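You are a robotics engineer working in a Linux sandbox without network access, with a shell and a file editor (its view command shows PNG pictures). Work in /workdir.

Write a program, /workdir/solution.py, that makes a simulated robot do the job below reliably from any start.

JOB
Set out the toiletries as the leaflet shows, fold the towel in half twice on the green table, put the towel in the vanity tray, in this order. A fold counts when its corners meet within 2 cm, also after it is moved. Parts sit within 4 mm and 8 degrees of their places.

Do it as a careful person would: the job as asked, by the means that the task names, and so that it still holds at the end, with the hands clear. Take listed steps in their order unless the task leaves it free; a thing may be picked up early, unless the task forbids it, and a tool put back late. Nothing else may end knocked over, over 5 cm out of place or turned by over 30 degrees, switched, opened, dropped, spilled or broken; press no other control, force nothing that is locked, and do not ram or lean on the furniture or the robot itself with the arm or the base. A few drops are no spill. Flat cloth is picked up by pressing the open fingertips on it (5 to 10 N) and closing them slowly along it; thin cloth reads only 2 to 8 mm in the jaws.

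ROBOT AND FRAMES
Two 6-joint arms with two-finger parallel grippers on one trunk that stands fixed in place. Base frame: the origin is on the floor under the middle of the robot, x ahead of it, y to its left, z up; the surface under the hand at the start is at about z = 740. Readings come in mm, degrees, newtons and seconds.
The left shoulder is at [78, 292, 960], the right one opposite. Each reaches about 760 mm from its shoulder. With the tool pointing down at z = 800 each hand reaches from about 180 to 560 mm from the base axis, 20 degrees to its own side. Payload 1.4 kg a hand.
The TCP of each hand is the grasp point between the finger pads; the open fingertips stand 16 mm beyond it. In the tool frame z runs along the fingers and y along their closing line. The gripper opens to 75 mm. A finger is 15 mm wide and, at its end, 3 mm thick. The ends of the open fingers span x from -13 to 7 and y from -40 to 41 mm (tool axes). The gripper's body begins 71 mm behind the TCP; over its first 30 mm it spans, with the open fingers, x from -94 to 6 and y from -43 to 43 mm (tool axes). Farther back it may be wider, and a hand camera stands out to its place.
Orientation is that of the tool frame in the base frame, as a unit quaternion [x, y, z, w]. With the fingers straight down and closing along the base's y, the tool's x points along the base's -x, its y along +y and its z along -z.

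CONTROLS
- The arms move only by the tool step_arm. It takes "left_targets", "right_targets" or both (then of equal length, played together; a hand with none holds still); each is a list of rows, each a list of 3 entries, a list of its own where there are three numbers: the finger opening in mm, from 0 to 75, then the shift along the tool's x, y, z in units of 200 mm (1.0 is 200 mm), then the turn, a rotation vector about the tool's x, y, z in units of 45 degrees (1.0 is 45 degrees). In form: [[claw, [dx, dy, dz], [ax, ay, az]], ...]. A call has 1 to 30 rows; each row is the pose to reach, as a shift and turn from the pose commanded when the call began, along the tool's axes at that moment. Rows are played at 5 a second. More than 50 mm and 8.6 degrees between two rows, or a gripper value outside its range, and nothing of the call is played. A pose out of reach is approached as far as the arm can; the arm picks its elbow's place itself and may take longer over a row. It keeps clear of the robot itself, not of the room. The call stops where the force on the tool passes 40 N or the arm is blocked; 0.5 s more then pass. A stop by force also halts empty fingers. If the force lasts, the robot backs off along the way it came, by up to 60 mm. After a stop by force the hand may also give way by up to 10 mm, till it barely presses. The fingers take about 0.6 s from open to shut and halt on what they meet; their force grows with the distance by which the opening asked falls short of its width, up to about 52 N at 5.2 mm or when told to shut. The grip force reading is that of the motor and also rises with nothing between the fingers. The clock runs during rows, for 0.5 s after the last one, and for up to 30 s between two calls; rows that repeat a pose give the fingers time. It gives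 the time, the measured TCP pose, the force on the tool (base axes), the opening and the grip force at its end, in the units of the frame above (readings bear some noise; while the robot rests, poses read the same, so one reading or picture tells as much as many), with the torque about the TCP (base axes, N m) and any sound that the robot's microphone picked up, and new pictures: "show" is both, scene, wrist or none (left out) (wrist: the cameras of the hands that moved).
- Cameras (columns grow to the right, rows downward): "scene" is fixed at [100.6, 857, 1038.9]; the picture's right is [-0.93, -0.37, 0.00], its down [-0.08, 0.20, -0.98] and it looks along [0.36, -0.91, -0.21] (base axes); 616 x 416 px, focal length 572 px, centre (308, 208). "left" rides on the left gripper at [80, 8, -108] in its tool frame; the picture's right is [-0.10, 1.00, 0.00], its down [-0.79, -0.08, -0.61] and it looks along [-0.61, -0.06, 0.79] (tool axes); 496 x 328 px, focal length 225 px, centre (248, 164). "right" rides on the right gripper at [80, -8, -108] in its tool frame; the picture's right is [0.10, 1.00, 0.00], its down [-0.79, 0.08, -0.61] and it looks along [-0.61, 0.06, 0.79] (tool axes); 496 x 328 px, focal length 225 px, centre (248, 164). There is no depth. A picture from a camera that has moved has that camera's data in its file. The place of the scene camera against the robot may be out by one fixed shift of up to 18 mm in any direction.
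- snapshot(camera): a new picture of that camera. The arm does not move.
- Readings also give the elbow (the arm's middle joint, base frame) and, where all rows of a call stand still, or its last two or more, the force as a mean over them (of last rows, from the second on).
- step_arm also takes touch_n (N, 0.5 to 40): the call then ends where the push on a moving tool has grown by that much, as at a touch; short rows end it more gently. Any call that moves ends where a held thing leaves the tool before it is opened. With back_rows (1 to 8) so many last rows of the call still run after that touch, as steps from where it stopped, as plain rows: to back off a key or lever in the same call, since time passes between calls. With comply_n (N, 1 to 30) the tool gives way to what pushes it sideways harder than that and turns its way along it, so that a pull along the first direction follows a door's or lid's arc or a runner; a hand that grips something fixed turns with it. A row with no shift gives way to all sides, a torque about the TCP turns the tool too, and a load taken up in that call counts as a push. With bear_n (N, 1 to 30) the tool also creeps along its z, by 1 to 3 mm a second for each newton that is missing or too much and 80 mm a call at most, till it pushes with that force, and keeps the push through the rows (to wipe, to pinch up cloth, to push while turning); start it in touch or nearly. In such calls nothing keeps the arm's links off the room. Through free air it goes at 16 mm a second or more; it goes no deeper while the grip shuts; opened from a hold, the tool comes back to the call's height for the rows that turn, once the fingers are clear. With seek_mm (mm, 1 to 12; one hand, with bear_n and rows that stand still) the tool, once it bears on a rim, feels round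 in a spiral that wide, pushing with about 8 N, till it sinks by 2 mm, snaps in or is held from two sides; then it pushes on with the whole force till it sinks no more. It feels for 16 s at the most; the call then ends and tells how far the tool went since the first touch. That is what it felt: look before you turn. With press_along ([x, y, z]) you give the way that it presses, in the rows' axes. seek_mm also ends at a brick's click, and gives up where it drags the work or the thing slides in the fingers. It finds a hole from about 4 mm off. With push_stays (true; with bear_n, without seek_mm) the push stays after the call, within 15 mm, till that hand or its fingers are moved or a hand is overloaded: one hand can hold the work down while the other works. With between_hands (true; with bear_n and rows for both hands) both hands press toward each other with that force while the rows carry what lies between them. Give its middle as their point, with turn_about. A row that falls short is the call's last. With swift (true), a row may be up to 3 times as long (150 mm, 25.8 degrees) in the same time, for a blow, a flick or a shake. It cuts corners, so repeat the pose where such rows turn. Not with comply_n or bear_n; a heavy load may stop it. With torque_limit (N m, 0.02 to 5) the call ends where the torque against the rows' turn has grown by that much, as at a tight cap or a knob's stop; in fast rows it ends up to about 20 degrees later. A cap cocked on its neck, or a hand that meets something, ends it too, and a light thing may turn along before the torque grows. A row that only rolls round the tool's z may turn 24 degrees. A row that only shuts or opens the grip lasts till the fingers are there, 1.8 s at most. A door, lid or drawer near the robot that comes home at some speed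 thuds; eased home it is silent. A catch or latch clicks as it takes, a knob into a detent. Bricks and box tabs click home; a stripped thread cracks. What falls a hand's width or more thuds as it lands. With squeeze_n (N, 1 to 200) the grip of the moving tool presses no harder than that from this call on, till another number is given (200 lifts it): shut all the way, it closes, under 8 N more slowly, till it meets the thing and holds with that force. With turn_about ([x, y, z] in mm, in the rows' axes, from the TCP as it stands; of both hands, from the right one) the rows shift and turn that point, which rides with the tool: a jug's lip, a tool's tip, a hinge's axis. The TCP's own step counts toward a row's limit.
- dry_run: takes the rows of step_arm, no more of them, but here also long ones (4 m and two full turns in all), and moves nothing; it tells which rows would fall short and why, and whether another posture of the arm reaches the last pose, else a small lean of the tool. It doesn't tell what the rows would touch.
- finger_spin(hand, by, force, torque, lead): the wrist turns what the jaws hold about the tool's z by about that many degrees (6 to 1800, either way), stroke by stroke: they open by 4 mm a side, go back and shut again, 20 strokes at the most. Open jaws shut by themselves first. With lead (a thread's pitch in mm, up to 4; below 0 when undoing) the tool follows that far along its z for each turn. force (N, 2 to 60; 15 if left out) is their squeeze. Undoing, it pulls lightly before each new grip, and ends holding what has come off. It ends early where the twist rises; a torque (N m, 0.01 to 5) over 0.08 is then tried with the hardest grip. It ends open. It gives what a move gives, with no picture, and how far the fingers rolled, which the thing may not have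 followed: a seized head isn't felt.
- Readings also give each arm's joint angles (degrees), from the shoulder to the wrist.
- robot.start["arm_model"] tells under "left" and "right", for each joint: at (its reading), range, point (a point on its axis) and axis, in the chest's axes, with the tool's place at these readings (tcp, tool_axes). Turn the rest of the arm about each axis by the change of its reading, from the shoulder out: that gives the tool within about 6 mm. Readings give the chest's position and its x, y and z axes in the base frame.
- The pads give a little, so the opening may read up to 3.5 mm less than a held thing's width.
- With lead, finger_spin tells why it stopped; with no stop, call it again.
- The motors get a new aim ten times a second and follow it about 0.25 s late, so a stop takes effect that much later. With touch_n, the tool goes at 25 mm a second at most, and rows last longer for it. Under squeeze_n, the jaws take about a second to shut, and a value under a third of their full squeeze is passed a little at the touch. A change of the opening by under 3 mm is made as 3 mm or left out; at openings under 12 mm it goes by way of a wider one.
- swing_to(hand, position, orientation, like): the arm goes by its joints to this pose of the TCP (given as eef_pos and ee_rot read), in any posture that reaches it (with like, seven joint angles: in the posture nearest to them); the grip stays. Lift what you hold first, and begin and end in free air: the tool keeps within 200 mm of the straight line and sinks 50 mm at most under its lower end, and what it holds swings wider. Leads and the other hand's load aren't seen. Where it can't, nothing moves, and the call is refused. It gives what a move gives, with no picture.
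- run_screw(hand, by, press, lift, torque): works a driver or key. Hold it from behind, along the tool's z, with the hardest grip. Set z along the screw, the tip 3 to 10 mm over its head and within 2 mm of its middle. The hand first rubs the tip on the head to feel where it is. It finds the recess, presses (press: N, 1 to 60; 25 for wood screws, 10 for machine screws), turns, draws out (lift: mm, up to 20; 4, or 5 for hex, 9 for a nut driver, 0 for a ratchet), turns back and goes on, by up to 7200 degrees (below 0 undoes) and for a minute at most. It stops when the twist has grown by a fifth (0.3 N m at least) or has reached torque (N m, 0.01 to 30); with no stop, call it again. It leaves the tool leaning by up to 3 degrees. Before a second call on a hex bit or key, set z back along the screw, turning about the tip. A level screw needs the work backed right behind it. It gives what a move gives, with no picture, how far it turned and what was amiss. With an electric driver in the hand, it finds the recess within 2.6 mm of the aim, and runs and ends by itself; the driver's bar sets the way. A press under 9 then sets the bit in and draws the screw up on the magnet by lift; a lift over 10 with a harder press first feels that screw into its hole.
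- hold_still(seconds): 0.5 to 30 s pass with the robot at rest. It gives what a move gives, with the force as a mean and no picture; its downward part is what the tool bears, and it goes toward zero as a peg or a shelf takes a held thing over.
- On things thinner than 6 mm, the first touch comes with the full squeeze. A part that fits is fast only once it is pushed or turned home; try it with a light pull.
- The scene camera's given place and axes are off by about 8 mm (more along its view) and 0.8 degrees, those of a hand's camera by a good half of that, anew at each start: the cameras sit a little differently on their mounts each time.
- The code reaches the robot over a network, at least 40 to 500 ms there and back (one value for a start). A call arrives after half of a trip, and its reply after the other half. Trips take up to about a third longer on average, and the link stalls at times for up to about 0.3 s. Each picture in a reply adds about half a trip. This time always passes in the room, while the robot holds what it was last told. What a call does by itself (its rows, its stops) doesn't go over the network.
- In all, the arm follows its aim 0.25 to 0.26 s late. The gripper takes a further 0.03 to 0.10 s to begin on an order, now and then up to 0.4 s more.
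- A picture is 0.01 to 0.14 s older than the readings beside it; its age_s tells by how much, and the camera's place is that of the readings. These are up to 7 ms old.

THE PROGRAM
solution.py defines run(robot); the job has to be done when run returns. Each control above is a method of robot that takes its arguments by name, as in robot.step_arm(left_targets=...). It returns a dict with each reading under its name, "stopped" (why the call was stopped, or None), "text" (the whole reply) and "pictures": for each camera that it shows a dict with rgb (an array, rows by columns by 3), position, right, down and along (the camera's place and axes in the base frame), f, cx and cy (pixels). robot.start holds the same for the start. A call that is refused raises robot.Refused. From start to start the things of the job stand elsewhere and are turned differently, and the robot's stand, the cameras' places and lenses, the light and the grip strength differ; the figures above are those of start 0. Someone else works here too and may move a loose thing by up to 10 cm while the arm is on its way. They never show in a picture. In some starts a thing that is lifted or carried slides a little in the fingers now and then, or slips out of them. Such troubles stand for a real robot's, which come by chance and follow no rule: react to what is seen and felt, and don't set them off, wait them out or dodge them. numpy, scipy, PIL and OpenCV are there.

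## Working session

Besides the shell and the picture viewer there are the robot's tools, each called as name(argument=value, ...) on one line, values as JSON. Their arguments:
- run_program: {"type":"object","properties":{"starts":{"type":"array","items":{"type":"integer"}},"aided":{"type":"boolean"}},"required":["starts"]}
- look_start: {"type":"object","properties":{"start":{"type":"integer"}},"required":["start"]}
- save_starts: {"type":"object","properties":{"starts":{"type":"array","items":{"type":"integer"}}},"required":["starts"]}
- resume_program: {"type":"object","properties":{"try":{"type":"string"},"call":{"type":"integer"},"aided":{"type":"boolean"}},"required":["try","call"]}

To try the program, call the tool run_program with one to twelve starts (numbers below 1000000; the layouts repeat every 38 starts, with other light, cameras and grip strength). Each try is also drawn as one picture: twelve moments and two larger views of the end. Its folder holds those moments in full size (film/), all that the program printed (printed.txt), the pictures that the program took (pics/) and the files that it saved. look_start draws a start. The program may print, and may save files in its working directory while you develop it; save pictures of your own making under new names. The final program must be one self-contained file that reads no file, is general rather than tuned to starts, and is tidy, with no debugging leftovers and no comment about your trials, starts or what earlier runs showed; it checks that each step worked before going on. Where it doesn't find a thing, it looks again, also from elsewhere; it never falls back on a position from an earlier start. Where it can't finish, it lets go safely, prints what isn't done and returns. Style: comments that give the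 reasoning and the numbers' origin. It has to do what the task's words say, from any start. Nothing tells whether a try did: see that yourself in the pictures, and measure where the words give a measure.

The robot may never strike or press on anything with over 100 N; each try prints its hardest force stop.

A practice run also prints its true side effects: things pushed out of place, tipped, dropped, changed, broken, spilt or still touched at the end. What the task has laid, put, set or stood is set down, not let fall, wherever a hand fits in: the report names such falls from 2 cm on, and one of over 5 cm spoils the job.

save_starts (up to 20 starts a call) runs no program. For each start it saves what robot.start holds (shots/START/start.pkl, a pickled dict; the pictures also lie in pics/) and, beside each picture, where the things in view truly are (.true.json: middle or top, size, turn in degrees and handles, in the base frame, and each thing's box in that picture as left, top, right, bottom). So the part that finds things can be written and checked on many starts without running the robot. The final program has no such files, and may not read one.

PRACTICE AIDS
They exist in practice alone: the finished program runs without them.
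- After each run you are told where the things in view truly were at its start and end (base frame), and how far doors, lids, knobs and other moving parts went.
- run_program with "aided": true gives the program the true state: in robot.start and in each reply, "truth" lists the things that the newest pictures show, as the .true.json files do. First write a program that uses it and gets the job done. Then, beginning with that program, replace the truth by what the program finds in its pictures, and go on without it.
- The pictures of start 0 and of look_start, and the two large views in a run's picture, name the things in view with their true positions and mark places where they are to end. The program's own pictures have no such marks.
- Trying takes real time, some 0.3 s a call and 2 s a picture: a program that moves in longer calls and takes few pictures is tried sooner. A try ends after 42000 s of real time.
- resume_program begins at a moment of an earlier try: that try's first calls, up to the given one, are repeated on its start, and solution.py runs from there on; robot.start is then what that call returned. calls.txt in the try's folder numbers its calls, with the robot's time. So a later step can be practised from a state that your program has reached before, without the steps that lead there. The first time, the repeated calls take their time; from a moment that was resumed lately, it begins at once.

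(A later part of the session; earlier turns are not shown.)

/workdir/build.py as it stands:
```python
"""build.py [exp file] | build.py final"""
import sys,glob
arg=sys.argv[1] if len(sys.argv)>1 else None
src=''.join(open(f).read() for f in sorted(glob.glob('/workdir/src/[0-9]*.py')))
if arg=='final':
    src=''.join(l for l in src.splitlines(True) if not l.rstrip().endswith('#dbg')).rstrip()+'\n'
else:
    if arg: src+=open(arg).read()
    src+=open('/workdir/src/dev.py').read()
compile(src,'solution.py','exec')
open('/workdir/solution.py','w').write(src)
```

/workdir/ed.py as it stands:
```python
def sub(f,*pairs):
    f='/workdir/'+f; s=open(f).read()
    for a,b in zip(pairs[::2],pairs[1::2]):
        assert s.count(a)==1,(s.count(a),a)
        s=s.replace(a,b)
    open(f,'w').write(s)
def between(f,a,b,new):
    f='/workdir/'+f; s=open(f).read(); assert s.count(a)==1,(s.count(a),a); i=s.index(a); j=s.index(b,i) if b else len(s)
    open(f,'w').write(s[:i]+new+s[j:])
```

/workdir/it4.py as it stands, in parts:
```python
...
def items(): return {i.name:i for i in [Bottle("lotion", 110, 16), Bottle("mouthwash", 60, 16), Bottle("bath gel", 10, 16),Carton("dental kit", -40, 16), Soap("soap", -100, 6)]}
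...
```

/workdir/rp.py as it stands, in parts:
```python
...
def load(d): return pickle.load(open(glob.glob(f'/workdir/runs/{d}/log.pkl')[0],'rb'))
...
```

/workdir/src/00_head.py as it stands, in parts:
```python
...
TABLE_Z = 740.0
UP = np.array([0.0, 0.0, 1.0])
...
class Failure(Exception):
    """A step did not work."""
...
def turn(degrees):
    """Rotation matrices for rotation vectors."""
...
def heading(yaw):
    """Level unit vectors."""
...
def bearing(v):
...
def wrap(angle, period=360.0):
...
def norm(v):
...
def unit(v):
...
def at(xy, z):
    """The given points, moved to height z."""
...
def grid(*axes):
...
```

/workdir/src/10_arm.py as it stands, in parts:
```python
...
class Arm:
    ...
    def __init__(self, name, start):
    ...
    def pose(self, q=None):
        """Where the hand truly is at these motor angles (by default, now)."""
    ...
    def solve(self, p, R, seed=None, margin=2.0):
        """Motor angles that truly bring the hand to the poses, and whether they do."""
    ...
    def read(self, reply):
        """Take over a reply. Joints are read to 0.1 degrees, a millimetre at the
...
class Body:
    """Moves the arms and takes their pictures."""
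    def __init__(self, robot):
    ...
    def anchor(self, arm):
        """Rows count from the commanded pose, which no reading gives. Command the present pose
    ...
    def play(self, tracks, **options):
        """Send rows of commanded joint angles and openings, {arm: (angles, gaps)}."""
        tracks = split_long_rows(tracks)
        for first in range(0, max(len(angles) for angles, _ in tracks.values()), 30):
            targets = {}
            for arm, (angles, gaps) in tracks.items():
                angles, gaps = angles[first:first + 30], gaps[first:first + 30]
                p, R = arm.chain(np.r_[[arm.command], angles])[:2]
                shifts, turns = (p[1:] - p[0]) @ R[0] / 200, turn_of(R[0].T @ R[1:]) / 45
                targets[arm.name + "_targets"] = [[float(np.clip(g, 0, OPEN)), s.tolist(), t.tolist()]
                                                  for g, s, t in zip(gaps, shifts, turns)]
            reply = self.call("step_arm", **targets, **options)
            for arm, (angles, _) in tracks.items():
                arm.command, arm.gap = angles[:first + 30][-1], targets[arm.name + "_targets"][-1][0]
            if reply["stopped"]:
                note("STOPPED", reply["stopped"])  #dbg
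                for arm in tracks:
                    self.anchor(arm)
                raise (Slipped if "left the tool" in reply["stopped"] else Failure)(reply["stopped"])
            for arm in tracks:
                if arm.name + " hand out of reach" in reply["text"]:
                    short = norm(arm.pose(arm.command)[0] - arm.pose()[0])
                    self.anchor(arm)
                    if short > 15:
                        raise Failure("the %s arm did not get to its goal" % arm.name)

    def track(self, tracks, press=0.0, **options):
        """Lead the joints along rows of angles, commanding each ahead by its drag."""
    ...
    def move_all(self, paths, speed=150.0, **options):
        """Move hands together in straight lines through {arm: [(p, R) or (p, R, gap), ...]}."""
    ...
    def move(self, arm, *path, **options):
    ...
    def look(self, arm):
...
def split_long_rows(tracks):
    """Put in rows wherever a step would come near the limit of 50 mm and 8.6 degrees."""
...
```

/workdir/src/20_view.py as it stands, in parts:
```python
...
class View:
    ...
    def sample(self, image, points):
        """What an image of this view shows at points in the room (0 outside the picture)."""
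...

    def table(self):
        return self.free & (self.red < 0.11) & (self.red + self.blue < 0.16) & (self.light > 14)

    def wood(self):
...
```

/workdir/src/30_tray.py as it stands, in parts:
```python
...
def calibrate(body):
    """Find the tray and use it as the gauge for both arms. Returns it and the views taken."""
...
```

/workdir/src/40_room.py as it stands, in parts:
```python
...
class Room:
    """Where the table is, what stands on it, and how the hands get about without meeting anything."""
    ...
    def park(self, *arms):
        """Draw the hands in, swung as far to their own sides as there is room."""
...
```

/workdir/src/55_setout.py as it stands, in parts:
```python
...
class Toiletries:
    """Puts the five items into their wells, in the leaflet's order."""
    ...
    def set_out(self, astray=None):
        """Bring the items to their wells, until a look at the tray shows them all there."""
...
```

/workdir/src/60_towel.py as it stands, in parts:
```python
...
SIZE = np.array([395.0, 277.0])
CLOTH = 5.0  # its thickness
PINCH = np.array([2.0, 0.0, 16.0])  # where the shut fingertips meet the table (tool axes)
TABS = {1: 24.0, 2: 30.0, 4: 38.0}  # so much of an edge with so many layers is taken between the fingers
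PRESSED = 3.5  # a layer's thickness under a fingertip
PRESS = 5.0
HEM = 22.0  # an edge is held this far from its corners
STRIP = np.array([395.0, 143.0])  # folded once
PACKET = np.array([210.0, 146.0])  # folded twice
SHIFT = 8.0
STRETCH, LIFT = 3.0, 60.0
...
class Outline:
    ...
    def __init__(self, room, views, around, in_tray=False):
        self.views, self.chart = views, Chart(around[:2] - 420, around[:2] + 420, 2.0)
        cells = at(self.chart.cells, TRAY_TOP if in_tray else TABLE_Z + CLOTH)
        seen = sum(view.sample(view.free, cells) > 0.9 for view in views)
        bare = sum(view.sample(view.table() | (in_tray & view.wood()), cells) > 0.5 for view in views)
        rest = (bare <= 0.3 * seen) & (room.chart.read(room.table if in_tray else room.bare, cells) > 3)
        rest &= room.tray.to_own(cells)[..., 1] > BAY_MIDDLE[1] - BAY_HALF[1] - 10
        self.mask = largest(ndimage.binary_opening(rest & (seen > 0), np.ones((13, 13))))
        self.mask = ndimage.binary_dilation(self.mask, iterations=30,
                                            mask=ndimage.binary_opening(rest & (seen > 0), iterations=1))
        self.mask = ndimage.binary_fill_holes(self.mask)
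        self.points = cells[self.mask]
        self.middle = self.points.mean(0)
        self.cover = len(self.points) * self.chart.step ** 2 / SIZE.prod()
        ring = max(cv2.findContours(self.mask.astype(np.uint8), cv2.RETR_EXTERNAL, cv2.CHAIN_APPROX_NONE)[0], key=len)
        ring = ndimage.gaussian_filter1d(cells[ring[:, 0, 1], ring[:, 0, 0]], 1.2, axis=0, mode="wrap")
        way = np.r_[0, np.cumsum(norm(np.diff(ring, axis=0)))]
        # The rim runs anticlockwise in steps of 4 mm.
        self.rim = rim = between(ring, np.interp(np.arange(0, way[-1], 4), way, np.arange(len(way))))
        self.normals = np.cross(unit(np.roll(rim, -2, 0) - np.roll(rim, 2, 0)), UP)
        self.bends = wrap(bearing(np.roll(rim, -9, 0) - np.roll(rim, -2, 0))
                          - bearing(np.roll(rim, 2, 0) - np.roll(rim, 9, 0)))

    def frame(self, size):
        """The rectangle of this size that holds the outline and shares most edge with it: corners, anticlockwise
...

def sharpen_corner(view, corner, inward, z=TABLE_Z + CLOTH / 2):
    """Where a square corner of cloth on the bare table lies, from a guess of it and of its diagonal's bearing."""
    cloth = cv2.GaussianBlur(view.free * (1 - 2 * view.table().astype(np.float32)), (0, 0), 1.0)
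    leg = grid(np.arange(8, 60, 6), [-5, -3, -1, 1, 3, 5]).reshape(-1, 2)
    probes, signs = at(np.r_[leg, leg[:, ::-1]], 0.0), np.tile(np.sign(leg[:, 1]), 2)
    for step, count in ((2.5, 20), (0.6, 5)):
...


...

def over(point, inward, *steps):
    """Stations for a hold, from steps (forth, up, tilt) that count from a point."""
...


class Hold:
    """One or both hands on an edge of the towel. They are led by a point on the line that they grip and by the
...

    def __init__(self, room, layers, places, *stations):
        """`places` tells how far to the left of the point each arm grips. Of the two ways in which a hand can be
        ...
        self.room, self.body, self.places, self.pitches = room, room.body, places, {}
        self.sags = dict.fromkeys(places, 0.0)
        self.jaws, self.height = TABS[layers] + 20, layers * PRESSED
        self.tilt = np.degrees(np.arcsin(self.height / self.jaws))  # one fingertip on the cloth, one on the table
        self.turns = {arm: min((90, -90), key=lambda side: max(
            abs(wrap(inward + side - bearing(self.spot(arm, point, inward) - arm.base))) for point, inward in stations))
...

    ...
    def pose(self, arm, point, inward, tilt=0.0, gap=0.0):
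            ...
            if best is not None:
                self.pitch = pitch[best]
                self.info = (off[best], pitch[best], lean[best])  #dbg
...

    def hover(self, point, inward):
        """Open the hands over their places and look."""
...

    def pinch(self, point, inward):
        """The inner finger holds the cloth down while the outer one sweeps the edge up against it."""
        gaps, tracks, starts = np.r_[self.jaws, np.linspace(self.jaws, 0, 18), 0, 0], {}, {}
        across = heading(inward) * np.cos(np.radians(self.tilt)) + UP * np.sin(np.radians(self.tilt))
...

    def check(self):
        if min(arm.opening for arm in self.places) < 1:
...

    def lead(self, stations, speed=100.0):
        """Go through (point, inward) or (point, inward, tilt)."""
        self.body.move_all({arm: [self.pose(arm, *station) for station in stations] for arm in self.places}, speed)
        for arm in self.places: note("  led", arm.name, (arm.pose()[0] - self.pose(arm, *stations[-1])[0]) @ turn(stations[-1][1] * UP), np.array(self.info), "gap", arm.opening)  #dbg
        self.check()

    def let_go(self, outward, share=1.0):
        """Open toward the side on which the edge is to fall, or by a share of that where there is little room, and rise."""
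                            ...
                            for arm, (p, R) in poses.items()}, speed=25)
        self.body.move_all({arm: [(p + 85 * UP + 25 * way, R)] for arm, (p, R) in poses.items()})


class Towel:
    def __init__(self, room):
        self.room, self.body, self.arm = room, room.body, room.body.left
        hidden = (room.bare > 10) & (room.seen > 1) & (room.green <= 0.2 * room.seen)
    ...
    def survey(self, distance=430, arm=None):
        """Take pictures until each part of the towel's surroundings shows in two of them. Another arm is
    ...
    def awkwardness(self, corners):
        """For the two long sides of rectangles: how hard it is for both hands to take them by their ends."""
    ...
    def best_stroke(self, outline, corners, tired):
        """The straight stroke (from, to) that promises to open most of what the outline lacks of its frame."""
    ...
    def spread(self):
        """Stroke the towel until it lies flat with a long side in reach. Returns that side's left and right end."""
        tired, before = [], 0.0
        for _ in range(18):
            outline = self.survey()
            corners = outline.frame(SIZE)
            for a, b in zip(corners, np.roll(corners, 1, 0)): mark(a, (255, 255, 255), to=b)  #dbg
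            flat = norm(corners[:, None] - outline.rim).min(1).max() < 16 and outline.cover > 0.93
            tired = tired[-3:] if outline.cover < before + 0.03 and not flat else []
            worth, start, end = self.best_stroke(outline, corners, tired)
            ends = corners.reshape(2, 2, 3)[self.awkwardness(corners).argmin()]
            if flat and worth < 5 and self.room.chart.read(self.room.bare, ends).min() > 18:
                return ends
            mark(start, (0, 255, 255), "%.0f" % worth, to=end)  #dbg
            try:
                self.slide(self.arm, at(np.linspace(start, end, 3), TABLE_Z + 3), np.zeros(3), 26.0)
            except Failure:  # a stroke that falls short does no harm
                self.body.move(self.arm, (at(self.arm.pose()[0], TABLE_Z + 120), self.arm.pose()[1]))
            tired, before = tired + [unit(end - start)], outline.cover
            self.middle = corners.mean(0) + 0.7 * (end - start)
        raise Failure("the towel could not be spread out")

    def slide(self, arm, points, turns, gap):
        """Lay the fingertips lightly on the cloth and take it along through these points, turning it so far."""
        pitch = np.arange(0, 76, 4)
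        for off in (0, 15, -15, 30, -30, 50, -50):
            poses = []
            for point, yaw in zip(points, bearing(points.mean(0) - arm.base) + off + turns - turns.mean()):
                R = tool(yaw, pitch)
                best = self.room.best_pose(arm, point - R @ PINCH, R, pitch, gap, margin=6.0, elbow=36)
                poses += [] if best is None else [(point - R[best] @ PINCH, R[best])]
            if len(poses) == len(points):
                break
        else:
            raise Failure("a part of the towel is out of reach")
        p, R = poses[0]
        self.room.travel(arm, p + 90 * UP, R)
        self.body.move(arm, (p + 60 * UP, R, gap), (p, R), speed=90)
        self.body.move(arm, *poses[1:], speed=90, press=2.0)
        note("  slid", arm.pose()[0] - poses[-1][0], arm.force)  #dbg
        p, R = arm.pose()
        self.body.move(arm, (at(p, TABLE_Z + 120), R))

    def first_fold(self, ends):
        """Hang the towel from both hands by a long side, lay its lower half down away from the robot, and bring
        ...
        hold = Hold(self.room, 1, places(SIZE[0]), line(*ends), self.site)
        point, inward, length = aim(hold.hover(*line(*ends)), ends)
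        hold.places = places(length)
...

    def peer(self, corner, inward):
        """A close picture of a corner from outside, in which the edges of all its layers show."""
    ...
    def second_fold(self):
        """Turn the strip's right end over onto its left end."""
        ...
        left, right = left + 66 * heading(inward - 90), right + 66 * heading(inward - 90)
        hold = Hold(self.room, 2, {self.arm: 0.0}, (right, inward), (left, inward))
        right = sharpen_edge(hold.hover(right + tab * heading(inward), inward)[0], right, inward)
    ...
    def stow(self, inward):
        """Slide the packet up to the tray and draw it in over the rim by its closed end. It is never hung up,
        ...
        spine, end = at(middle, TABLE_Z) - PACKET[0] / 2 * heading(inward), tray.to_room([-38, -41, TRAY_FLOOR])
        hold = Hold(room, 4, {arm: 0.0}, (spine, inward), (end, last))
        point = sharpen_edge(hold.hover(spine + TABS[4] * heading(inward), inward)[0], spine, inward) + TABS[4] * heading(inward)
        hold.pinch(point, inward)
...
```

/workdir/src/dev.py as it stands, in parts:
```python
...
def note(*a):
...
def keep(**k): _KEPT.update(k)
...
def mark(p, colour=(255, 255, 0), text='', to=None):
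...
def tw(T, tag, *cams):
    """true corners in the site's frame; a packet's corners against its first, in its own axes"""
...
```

View /workdir/v/a.png

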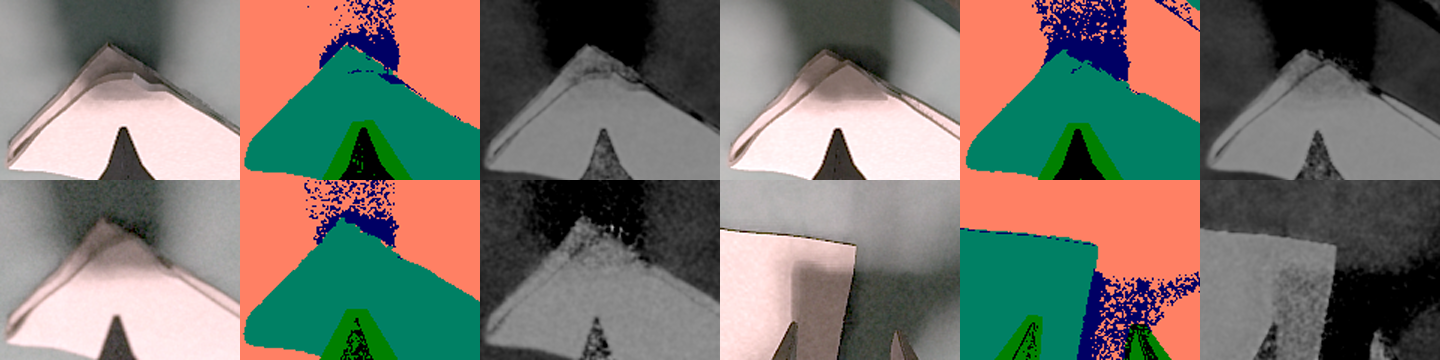

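```bash
cd /workdir && cp src/60_towel.py exp/towel_v4.txt && python3 - <<'E'
from ed import *
f='src/60_towel.py'
sub('src/20_view.py','''    def table(self):
        return self.free & (self.red < 0.11) & (self.red + self.blue < 0.16) & (self.light > 14)
''','''    def table(self, darkest=14):
        return self.free & (self.red < 0.11) & (self.red + self.blue < 0.16) & (self.light > darkest)
''')
between(f,'TABS = {','PRESSED =','''# Ways to take hold: the inner finger's distance from the edge, the opening, the layers under the inner and the outer finger.
SHEET, DOUBLE, SPINE, TOP = (24, 44, 1, 0), (30, 50, 2, 0), (38, 58, 4, 0), (60, 40, 2, 2)
''')
sub(f,'view.table() | (in_tray','view.table(4) | (in_tray')
between(f,'def sharpen_corner','def over(','''def best_match(view, probes, signs):
    """Of sets of points that should show cloth (sign 1) or table (-1), the index of the one that does so best."""
    cloth = cv2.GaussianBlur(view.free * (1 - 2 * view.table(4).astype(np.float32)), (0, 0), 1.0)
    scores = view.sample(cloth, probes) @ signs
    best = np.unravel_index(scores.argmax(), scores.shape)
    view.score = scores[best] / len(signs), view.sample(view.free, probes[best]).mean()  #dbg
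    if scores[best] < 0.55 * max(view.sample(view.free, probes[best]).sum(), 0.6 * len(signs)):
        note("  no match", np.array(view.score))  #dbg
        raise Failure("the towel's edge is not where it should be")
    return best


def sharpen_corner(view, corner, inward):
    """Where a square corner of cloth on the bare table lies, from a guess of it and of its diagonal's bearing."""
    leg = grid(np.arange(8, 60, 6), [-5, -3, -1, 1, 3, 5]).reshape(-1, 2)
    probes, signs = at(np.r_[leg, leg[:, ::-1]], 0.0), np.tile(np.sign(leg[:, 1]), 2)
    for step, count in ((2.5, 20), (0.6, 5)):
        places = at(corner[:2] + grid(*[step * np.arange(-count, count + 1)] * 2).reshape(-1, 2), TABLE_Z + CLOTH / 2)
        yaws = inward + step * np.arange(-6, 7, 2)
        i, j = best_match(view, places[:, None, None] + probes @ turn(np.outer(45 - yaws, UP)), signs)
        corner, inward = places[i], yaws[j]
    note("  corner", view.arm.name, corner, inward, np.array(view.score))  #dbg
    return corner


def sharpen_edge(view, point, inward):
    """Where an edge of cloth on the bare table lies, from a guess of a point of it and the bearing across it."""
    probes = at(grid([-7, -5, -3, -1, 1, 3, 5, 7], np.arange(-24, 25, 6)).reshape(-1, 2), CLOTH)
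    places = point + np.outer(np.arange(-35, 35, 0.5), heading(inward))
    return places[best_match(view, places[:, None] + probes @ turn(-inward * UP), np.sign(probes[:, 0]))]


def line(left, right, depth):
    """The middle of a line that far inside an edge with these ends, and the bearing across it."""
    inward = bearing(left - right) - 90
    return at((left + right) / 2, TABLE_Z) + depth * heading(inward), inward


''')
sub(f,'def __init__(self, room, layers, places, *stations):','def __init__(self, room, way, places, *stations):',
'''        self.jaws, self.height = TABS[layers] + 20, layers * PRESSED
        self.tilt = np.degrees(np.arcsin(self.height / self.jaws))  # one fingertip on the cloth, one on the table
''','''        _, self.jaws, inner, outer = way
        self.height, self.tilt = inner * PRESSED, np.degrees(np.arcsin((inner - outer) * PRESSED / self.jaws))
''')
between(f,'        gaps, tracks, starts = np.r_','    def check(self)','''        across, poses = heading(inward) * np.cos(np.radians(self.tilt)) + UP * np.sin(np.radians(self.tilt)), {}
        for arm in self.places:
            poses[arm] = self.pose(arm, point + self.height * UP, inward, gap=self.jaws)
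        self.pitches = {arm: self.pitch[arm] for arm in poses}
        self.body.move_all({arm: [(p - self.jaws / 2 * across + z * UP, R) for z in (35, 2)]
                            for arm, (p, R) in poses.items()}, speed=70)
        gaps = np.r_[self.jaws, np.linspace(self.jaws, 0, 18), 0, 0]
        for _ in range(4):
            try:
                self.body.track({arm: (arm.solve(p - gaps[:, None] / 2 * across, R, arm.q)[0], gaps)
                                 for arm, (p, R) in poses.items()}, press=PRESS)
                break
            except Slipped:  # the cloth gives way between the pads as it rises
                gaps = np.r_[[max(arm.opening for arm in poses)] * 2, gaps[gaps < max(arm.opening for arm in poses) + 0.1]]
        for arm in poses: note("  pinch", arm.name, (arm.pose()[0] - poses[arm][0]) @ turn(inward * UP), "gap", arm.opening, arm.force, "pitch", self.pitches[arm])  #dbg
        for arm, (p, _) in poses.items():  # an arm that reaches far is truly lower than it reads
            self.sags[arm] = arm.pose()[0][2] - p[2] + self.height
        self.check()

''')
sub(f,'self.pitch = pitch[best]','self.pitch[arm] = pitch[best]',
'self.sags = dict.fromkeys(places, 0.0)','self.sags, self.pitch = dict.fromkeys(places, 0.0), {}')
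between(f,'    def first_fold(self, ends):','        point, inward, length = aim','''    def span(self, length, shift=0.0):
        """The hands' places for a hold near both ends of an edge."""
        return {self.body.left: shift + length / 2 - HEM, self.body.right: shift - length / 2 + HEM}

    def hang(self, hold, point, inward, forth):
        """Lift a gripped edge until the towel hangs free, and bring it so far ahead of the site."""
        site, ahead = self.site
        hold.lead(over(point, inward, (5, 40), (40, 150), (40, HANG + 45)))
        hold.lead([(point + part * (site + forth * heading(ahead) - point) + (HANG + 45) * UP, inward + part * wrap(ahead - inward))
                   for part in np.linspace(0, 1, 4)[1:]])
        tw(self, "hanging", "scene")  #dbg

    def shake_out(self, ends, way):
        """Hang the towel up by an edge, so that whatever is tucked or folded falls out, and lay it flat."""
        (site, ahead), (point, inward) = self.site, line(*ends, way[0])
        self.hold = hold = Hold(self.room, way, self.span(norm(ends[0] - ends[1])), (point, inward), self.site)
        hold.hover(point, inward)
        hold.pinch(point, inward)
        tw(self, "taken", "left", "right")  #dbg
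        for forth in range(290, 160, -20):
            stations = over(site, ahead, (forth, HANG + 18), (forth - 60, HANG - 26), (forth - HANG + 10, 45), (forth - HANG - 25, 14))
            if hold.reaches(stations):
                break
        note("forth", forth)  #dbg
        self.hang(hold, point, inward, forth)
        hold.lead(stations, speed=70)
        tw(self, "laid out", "scene")  #dbg
        hold.let_go(ahead + 180)
        self.middle = site + (forth - 150) * heading(ahead)

    def first_fold(self, ends):
        """Hang the towel from both hands by a long side, lay its lower half down away from the robot, and bring
        the upper half back over it."""
        body, (site, ahead), tab, half = self.body, self.site, SHEET[0], SIZE[1] / 2

        def aim(views, ends):
            ends = [sharpen_corner(view, end, line(*ends, 0)[1] + side) for view, end, side in zip(views, ends, (-45, 45))]
            if abs(norm(ends[0] - ends[1]) - SIZE[0]) > 22:
                raise Failure("the towel's corners are not where they should be")
            return ends

        self.hold = hold = Hold(self.room, SHEET, self.span(SIZE[0]), line(*ends, tab), self.site)
''')
between(f,'        point, inward, length = aim','    def peer(','''        ends = aim(hold.hover(*line(*ends, tab)), ends)
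        hold.places = self.span(norm(ends[0] - ends[1]))
        tw(self, "hover")  #dbg
        hold.pinch(*line(*ends, tab))
        tw(self, "pinched", "left", "right")  #dbg
        hold.places = self.span(SIZE[0] + 2 * STRETCH)
        self.hang(hold, *line(*ends, tab), -20)
        hold.lead(over(site, ahead, (-15, HANG + 18), (8, HANG - 4), (42, HANG - 26), (half + 30, HANG - half - 12)), speed=70)
        hold.lead(over(site, ahead, (half, 105), (90, 96), (55, 72)), speed=70)
        ends = aim([body.look(arm) for arm in body.arms], site + np.outer([0.5, -0.5], SIZE[0] * heading(ahead + 90)))
        point, inward = line(*ends, 14)
        hold.places = self.span(SIZE[0] + 2 * STRETCH, SHIFT)
        tw(self, "coming back", "scene")  #dbg
        hold.lead(over(point, inward, (10, 35), (0, 11)), speed=40)
        tw(self, "down", "left", "right")  #dbg
        hold.let_go(inward + 180)
        tw(self, "FOLD1", "scene", "left", "right")  #dbg
        self.middle = line(*ends, half / 2)[0]

''')
sub(f,'''    def hover(self, point, inward):''','''    def reaches(self, stations):
        try:
            return all(self.pose(arm, *station) for station in stations for arm in self.places)
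        except Failure:
            return False

    def hover(self, point, inward):''',
'TABS[2]','DOUBLE[0]','hold = Hold(self.room, 2,','self.hold = hold = Hold(self.room, DOUBLE,','hold = Hold(room, 4,','self.hold = hold = Hold(room, SPINE,',
'spine + TABS[4] * heading(inward), inward)[0], spine, inward) + TABS[4]','spine + SPINE[0] * heading(inward), inward)[0], spine, inward) + SPINE[0]',
'SHIFT = 8.0','SHIFT = 9.0\nHANG = 265.0')
# after a stop the fingers stand where they were halted
sub('src/10_arm.py','''                for arm in tracks:
                    self.anchor(arm)
                raise''','''                for arm in tracks:
                    self.anchor(arm)
                    if before[arm] > 0:  # the fingers have halted too
                        arm.gap = arm.opening
                raise''','''        tracks = split_long_rows(tracks)
''','''        tracks, before = split_long_rows(tracks), {arm: arm.gap for arm in tracks}
''')
E
grep -n "TABS" src/*.py; grep -n "Slipped" src/55_setout.py; sed -n '/^class Toiletries/,$p' src/55_setout.py | grep -n "def " ; python3 - <<'E'
import pickle
L=pickle.load(open('/workdir/runs/041_start23/log.pkl','rb'))
for i in (330,331,332,333,334,340,341,342):
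    n,k,r=L[i]; print(i,n,r['left_finger_gap'],r['right_finger_gap'],r['left_gripper_force'],r['right_gripper_force'],r['text'][:150].replace('\n',' | '))
E
```

```text
284:            raise Slipped("the %s has slipped out" % item.name)
4:    def __init__(self, room, views):
13:    def chart_items(self):
18:    def off_seat(self, item):
23:    def search(self, item, views=()):
40:    def take_stock(self, doubted):
55:    def in_well(self, item, views, sure=SURE):
68:    def grasp(self, item, foot, axes, grasps):
77:    def costs(self, arm, item, foot, axes):
98:    def stages(self, item):
113:    def plan(self, item, away_from=None):
118:        def tables(foot, axes):
121:        def stop(foot, axes, costs, onward):
125:        def stage(foot, axes, ways_on):
130:        def only_every(degrees):
148:    def hover(self, arm, item, grasp):
162:    def pick_up(self, arm, item, grasp, views):
190:    def hand_for(held, foot, R, axis=UP):
196:    def in_hand(view, item, held):
215:    def mouth(self, item, views):
230:    def insert(self, arm, item, held, R):
266:    def set_down(self, arm, p, R):
270:    def carry(self, arm, item, held, p, R):
277:    def release(self, arm):
283:    def next_move(self, item):
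293:    def bring(self, item, arm, grasp, goal, axes):
325:    def set_out(self, astray=None):
330 step_arm 14.1 14.1 0.0 0.1 time_s: 484.3 | left_eef_pos: [291.1, 402.5, 760.1] | left_ee_rot: [0.78, -0.625, 0.026, -0.018] | left_wrist_force: [-1.2, 1.1, 1.1] | left_ft_torque: [-0.01
331 swing_to 11.5 11.2 1.9 0.6 time_s: 485.2 | left_eef_pos: [291.5, 402.9, 760.3] | left_ee_rot: [0.78, -0.625, 0.028, -0.019] | left_wrist_force: [0.4, 0.5, 0.8] | left_ft_torque: [0.05, 
332 swing_to 11.5 11.2 2.3 1.1 time_s: 486.1 | left_eef_pos: [291.5, 402.9, 760.3] | left_ee_rot: [0.78, -0.625, 0.028, -0.019] | left_wrist_force: [0.5, 0.8, 0.5] | left_ft_torque: [0.04, 
333 step_arm 2.4 11.2 16.8 1.0 time_s: 487.8 | left_eef_pos: [291.2, 402.3, 759.7] | left_ee_rot: [0.78, -0.625, 0.027, -0.018] | left_wrist_force: [-0.8, -0.2, 4.3] | left_ft_torque: [0.03
334 step_arm 2.4 4.0 17.2 19.1 time_s: 489.4 | left_eef_pos: [291.2, 402.3, 759.7] | left_ee_rot: [0.78, -0.625, 0.027, -0.018] | left_wrist_force: [-0.8, -0.4, 4.0] | left_ft_torque: [0.02
340 step_arm 2.2 0.4 17.1 0.0 time_s: 503.4 | left_eef_pos: [478.8, 401.0, 876.8] | left_ee_rot: [-0.686, 0.726, -0.039, 0.033] | left_wrist_force: [-0.4, 0.4, 0.4] | left_ft_torque: [0.0,
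341 swing_to 2.2 0.4 16.8 0.1 time_s: 504.3 | left_eef_pos: [478.7, 401.1, 876.7] | left_ee_rot: [-0.686, 0.726, -0.039, 0.033] | left_wrist_force: [-0.9, -0.2, -0.1] | left_ft_torque: [0.
342 swing_to 2.2 0.4 17.0 0.1 time_s: 505.2 | left_eef_pos: [478.7, 401.1, 876.7] | left_ee_rot: [-0.686, 0.726, -0.039, 0.033] | left_wrist_force: [-0.5, 1.6, 0.1] | left_ft_torque: [0.02
```

```bash
cd /workdir && python3 - <<'E'
from ed import *
f='src/60_towel.py'
between(f,'        tired, before = [], 0.0','    def slide(','''        tired, before = [], 0.0
        for _ in range(24):
            outline = self.survey()
            corners = outline.frame(SIZE)
            for a, b in zip(corners, np.roll(corners, 1, 0)): mark(a, (255, 255, 255), to=b)  #dbg
            ends = corners.reshape(2, 2, 3)[self.awkwardness(corners).argmin()]
            note("misses", norm(ends[:, None] - outline.rim).min(1))  #dbg
            flat = norm(ends[:, None] - outline.rim).min(1).max() < 12 and outline.cover > 0.93
            tired = tired[-3:] if outline.cover < before + 0.03 and not flat else []
            worth, start, end = self.best_stroke(outline, corners, tired)
            if flat and worth < 5 and self.can_take(ends):
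                return ends
            side = outline.rim[np.abs((outline.rim - ends[0]) @ heading(line(*ends, 0)[1])) < 12]
            along = (side - ends[1]) @ unit(ends[0] - ends[1])
            inner = ends[1] + np.outer([along.max(initial=0) - 45, along.min(initial=SIZE[0]) + 45], unit(ends[0] - ends[1]))
            try:
                if len(tired) > 1 and outline.cover > 0.8 and len(side) > 60 and self.can_take(inner):
                    tired = []
                    self.shake_out(inner, SHEET)
                else:
                    mark(start, (0, 255, 255), "%.0f" % worth, to=end)  #dbg
                    tired, self.middle = tired + [unit(end - start)], corners.mean(0) + 0.7 * (end - start)
                    self.slide(self.arm, at(np.linspace(start, end, 3), TABLE_Z + 3), np.zeros(3), 26.0)
            except Failure as failure:  #dbg
                note("spread:", failure); self.set_down()  #dbg
            except Failure:
                self.set_down()
            before = outline.cover
        raise Failure("the towel could not be spread out")

    def can_take(self, ends):
        """Whether both hands get at the ends of an edge, with some room for error."""
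        point, inward = line(*ends, SHEET[0])
        hold = Hold(self.room, SHEET, self.span(norm(ends[0] - ends[1])), (point, inward), self.site)
        return (hold.reaches([(point + 15 * way, inward, 0.0, hold.jaws) for way in heading(np.arange(0, 360, 90))])
                and self.room.chart.read(self.room.bare, ends).min() > 18)

    def set_down(self):
        """After a mishap, put down what is still in the hands, and lift them."""
        hold = self.hold
        if hold:
            for arm in [arm for arm in hold.places if arm.gap == 0 and arm.opening < 1]:
                del hold.places[arm]
                self.body.move(arm, (arm.pose()[0] + 60 * UP, arm.pose()[1]))
                self.room.park(arm)
            if hold.lifted and hold.places:
                for forth in range(290, 0, -20):
                    stations = over(*self.site, (forth, HANG), (forth / 2, 80), (0, 14))
                    if hold.reaches(stations):
                        break
                hold.lead(stations)
            if hold.places:
                hold.let_go(self.site[1] + 180)
        for arm in self.body.arms:
            p, R = arm.pose()
            if p[2] < TABLE_Z + 100:
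                self.body.move(arm, (at(p, TABLE_Z + 120), R))

''')
sub(f,'''        self.body.move_all({arm: [(p + 85 * UP + 25 * way, R)] for arm, (p, R) in poses.items()})
''','''        self.places = {}
        self.body.move_all({arm: [(p + 85 * UP + 25 * way, R)] for arm, (p, R) in poses.items()})
''','''        """Go through (point, inward) or (point, inward, tilt)."""
''','''        """Go through (point, inward) or (point, inward, tilt)."""
        self.lifted = True
''','self.sags, self.pitch = dict.fromkeys(places, 0.0), {}','self.sags, self.pitch, self.lifted = dict.fromkeys(places, 0.0), {}, False',
'self.room, self.body, self.arm = room, room.body, room.body.left','self.room, self.body, self.arm, self.hold = room, room.body, room.body.left, None')
E
cat > exp/e26.py <<'E'
def run(robot):
    global SHEET
    h = int(robot.start['pictures']['left']['rgb'].astype(int).sum())
    body = Body(robot); keep(body=body)
    tray, views = calibrate(body)
    room = Room(body, tray, views); keep(tray=tray, room=room)
    X = Toiletries(room, views)
    X.set_out(); note('SETOUT')
    T = Towel(room); keep(towel=T)
    for k in range(4):
        SHEET = (24, 44, 1, 0)
        ends = T.spread(); note('SPREAD', ends)
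        tab = (17, 34, 44, 24)[(h + k) % 4]; SHEET = (tab, tab + 18, 1, 0); note('VARIANT', tab)
        try:
            T.first_fold(ends)
            if k < 3:
                corners = T.survey().frame(STRIP)
                T.shake_out(corners.reshape(2, 2, 3)[T.awkwardness(corners).argmin()], TOP)
        except Failure as e:
            note('FAILED', e); T.set_down()
    T.stow(T.second_fold())
    room.park(*body.arms)
E
python3 build.py exp/e26.py
```

```text
(no output)
```

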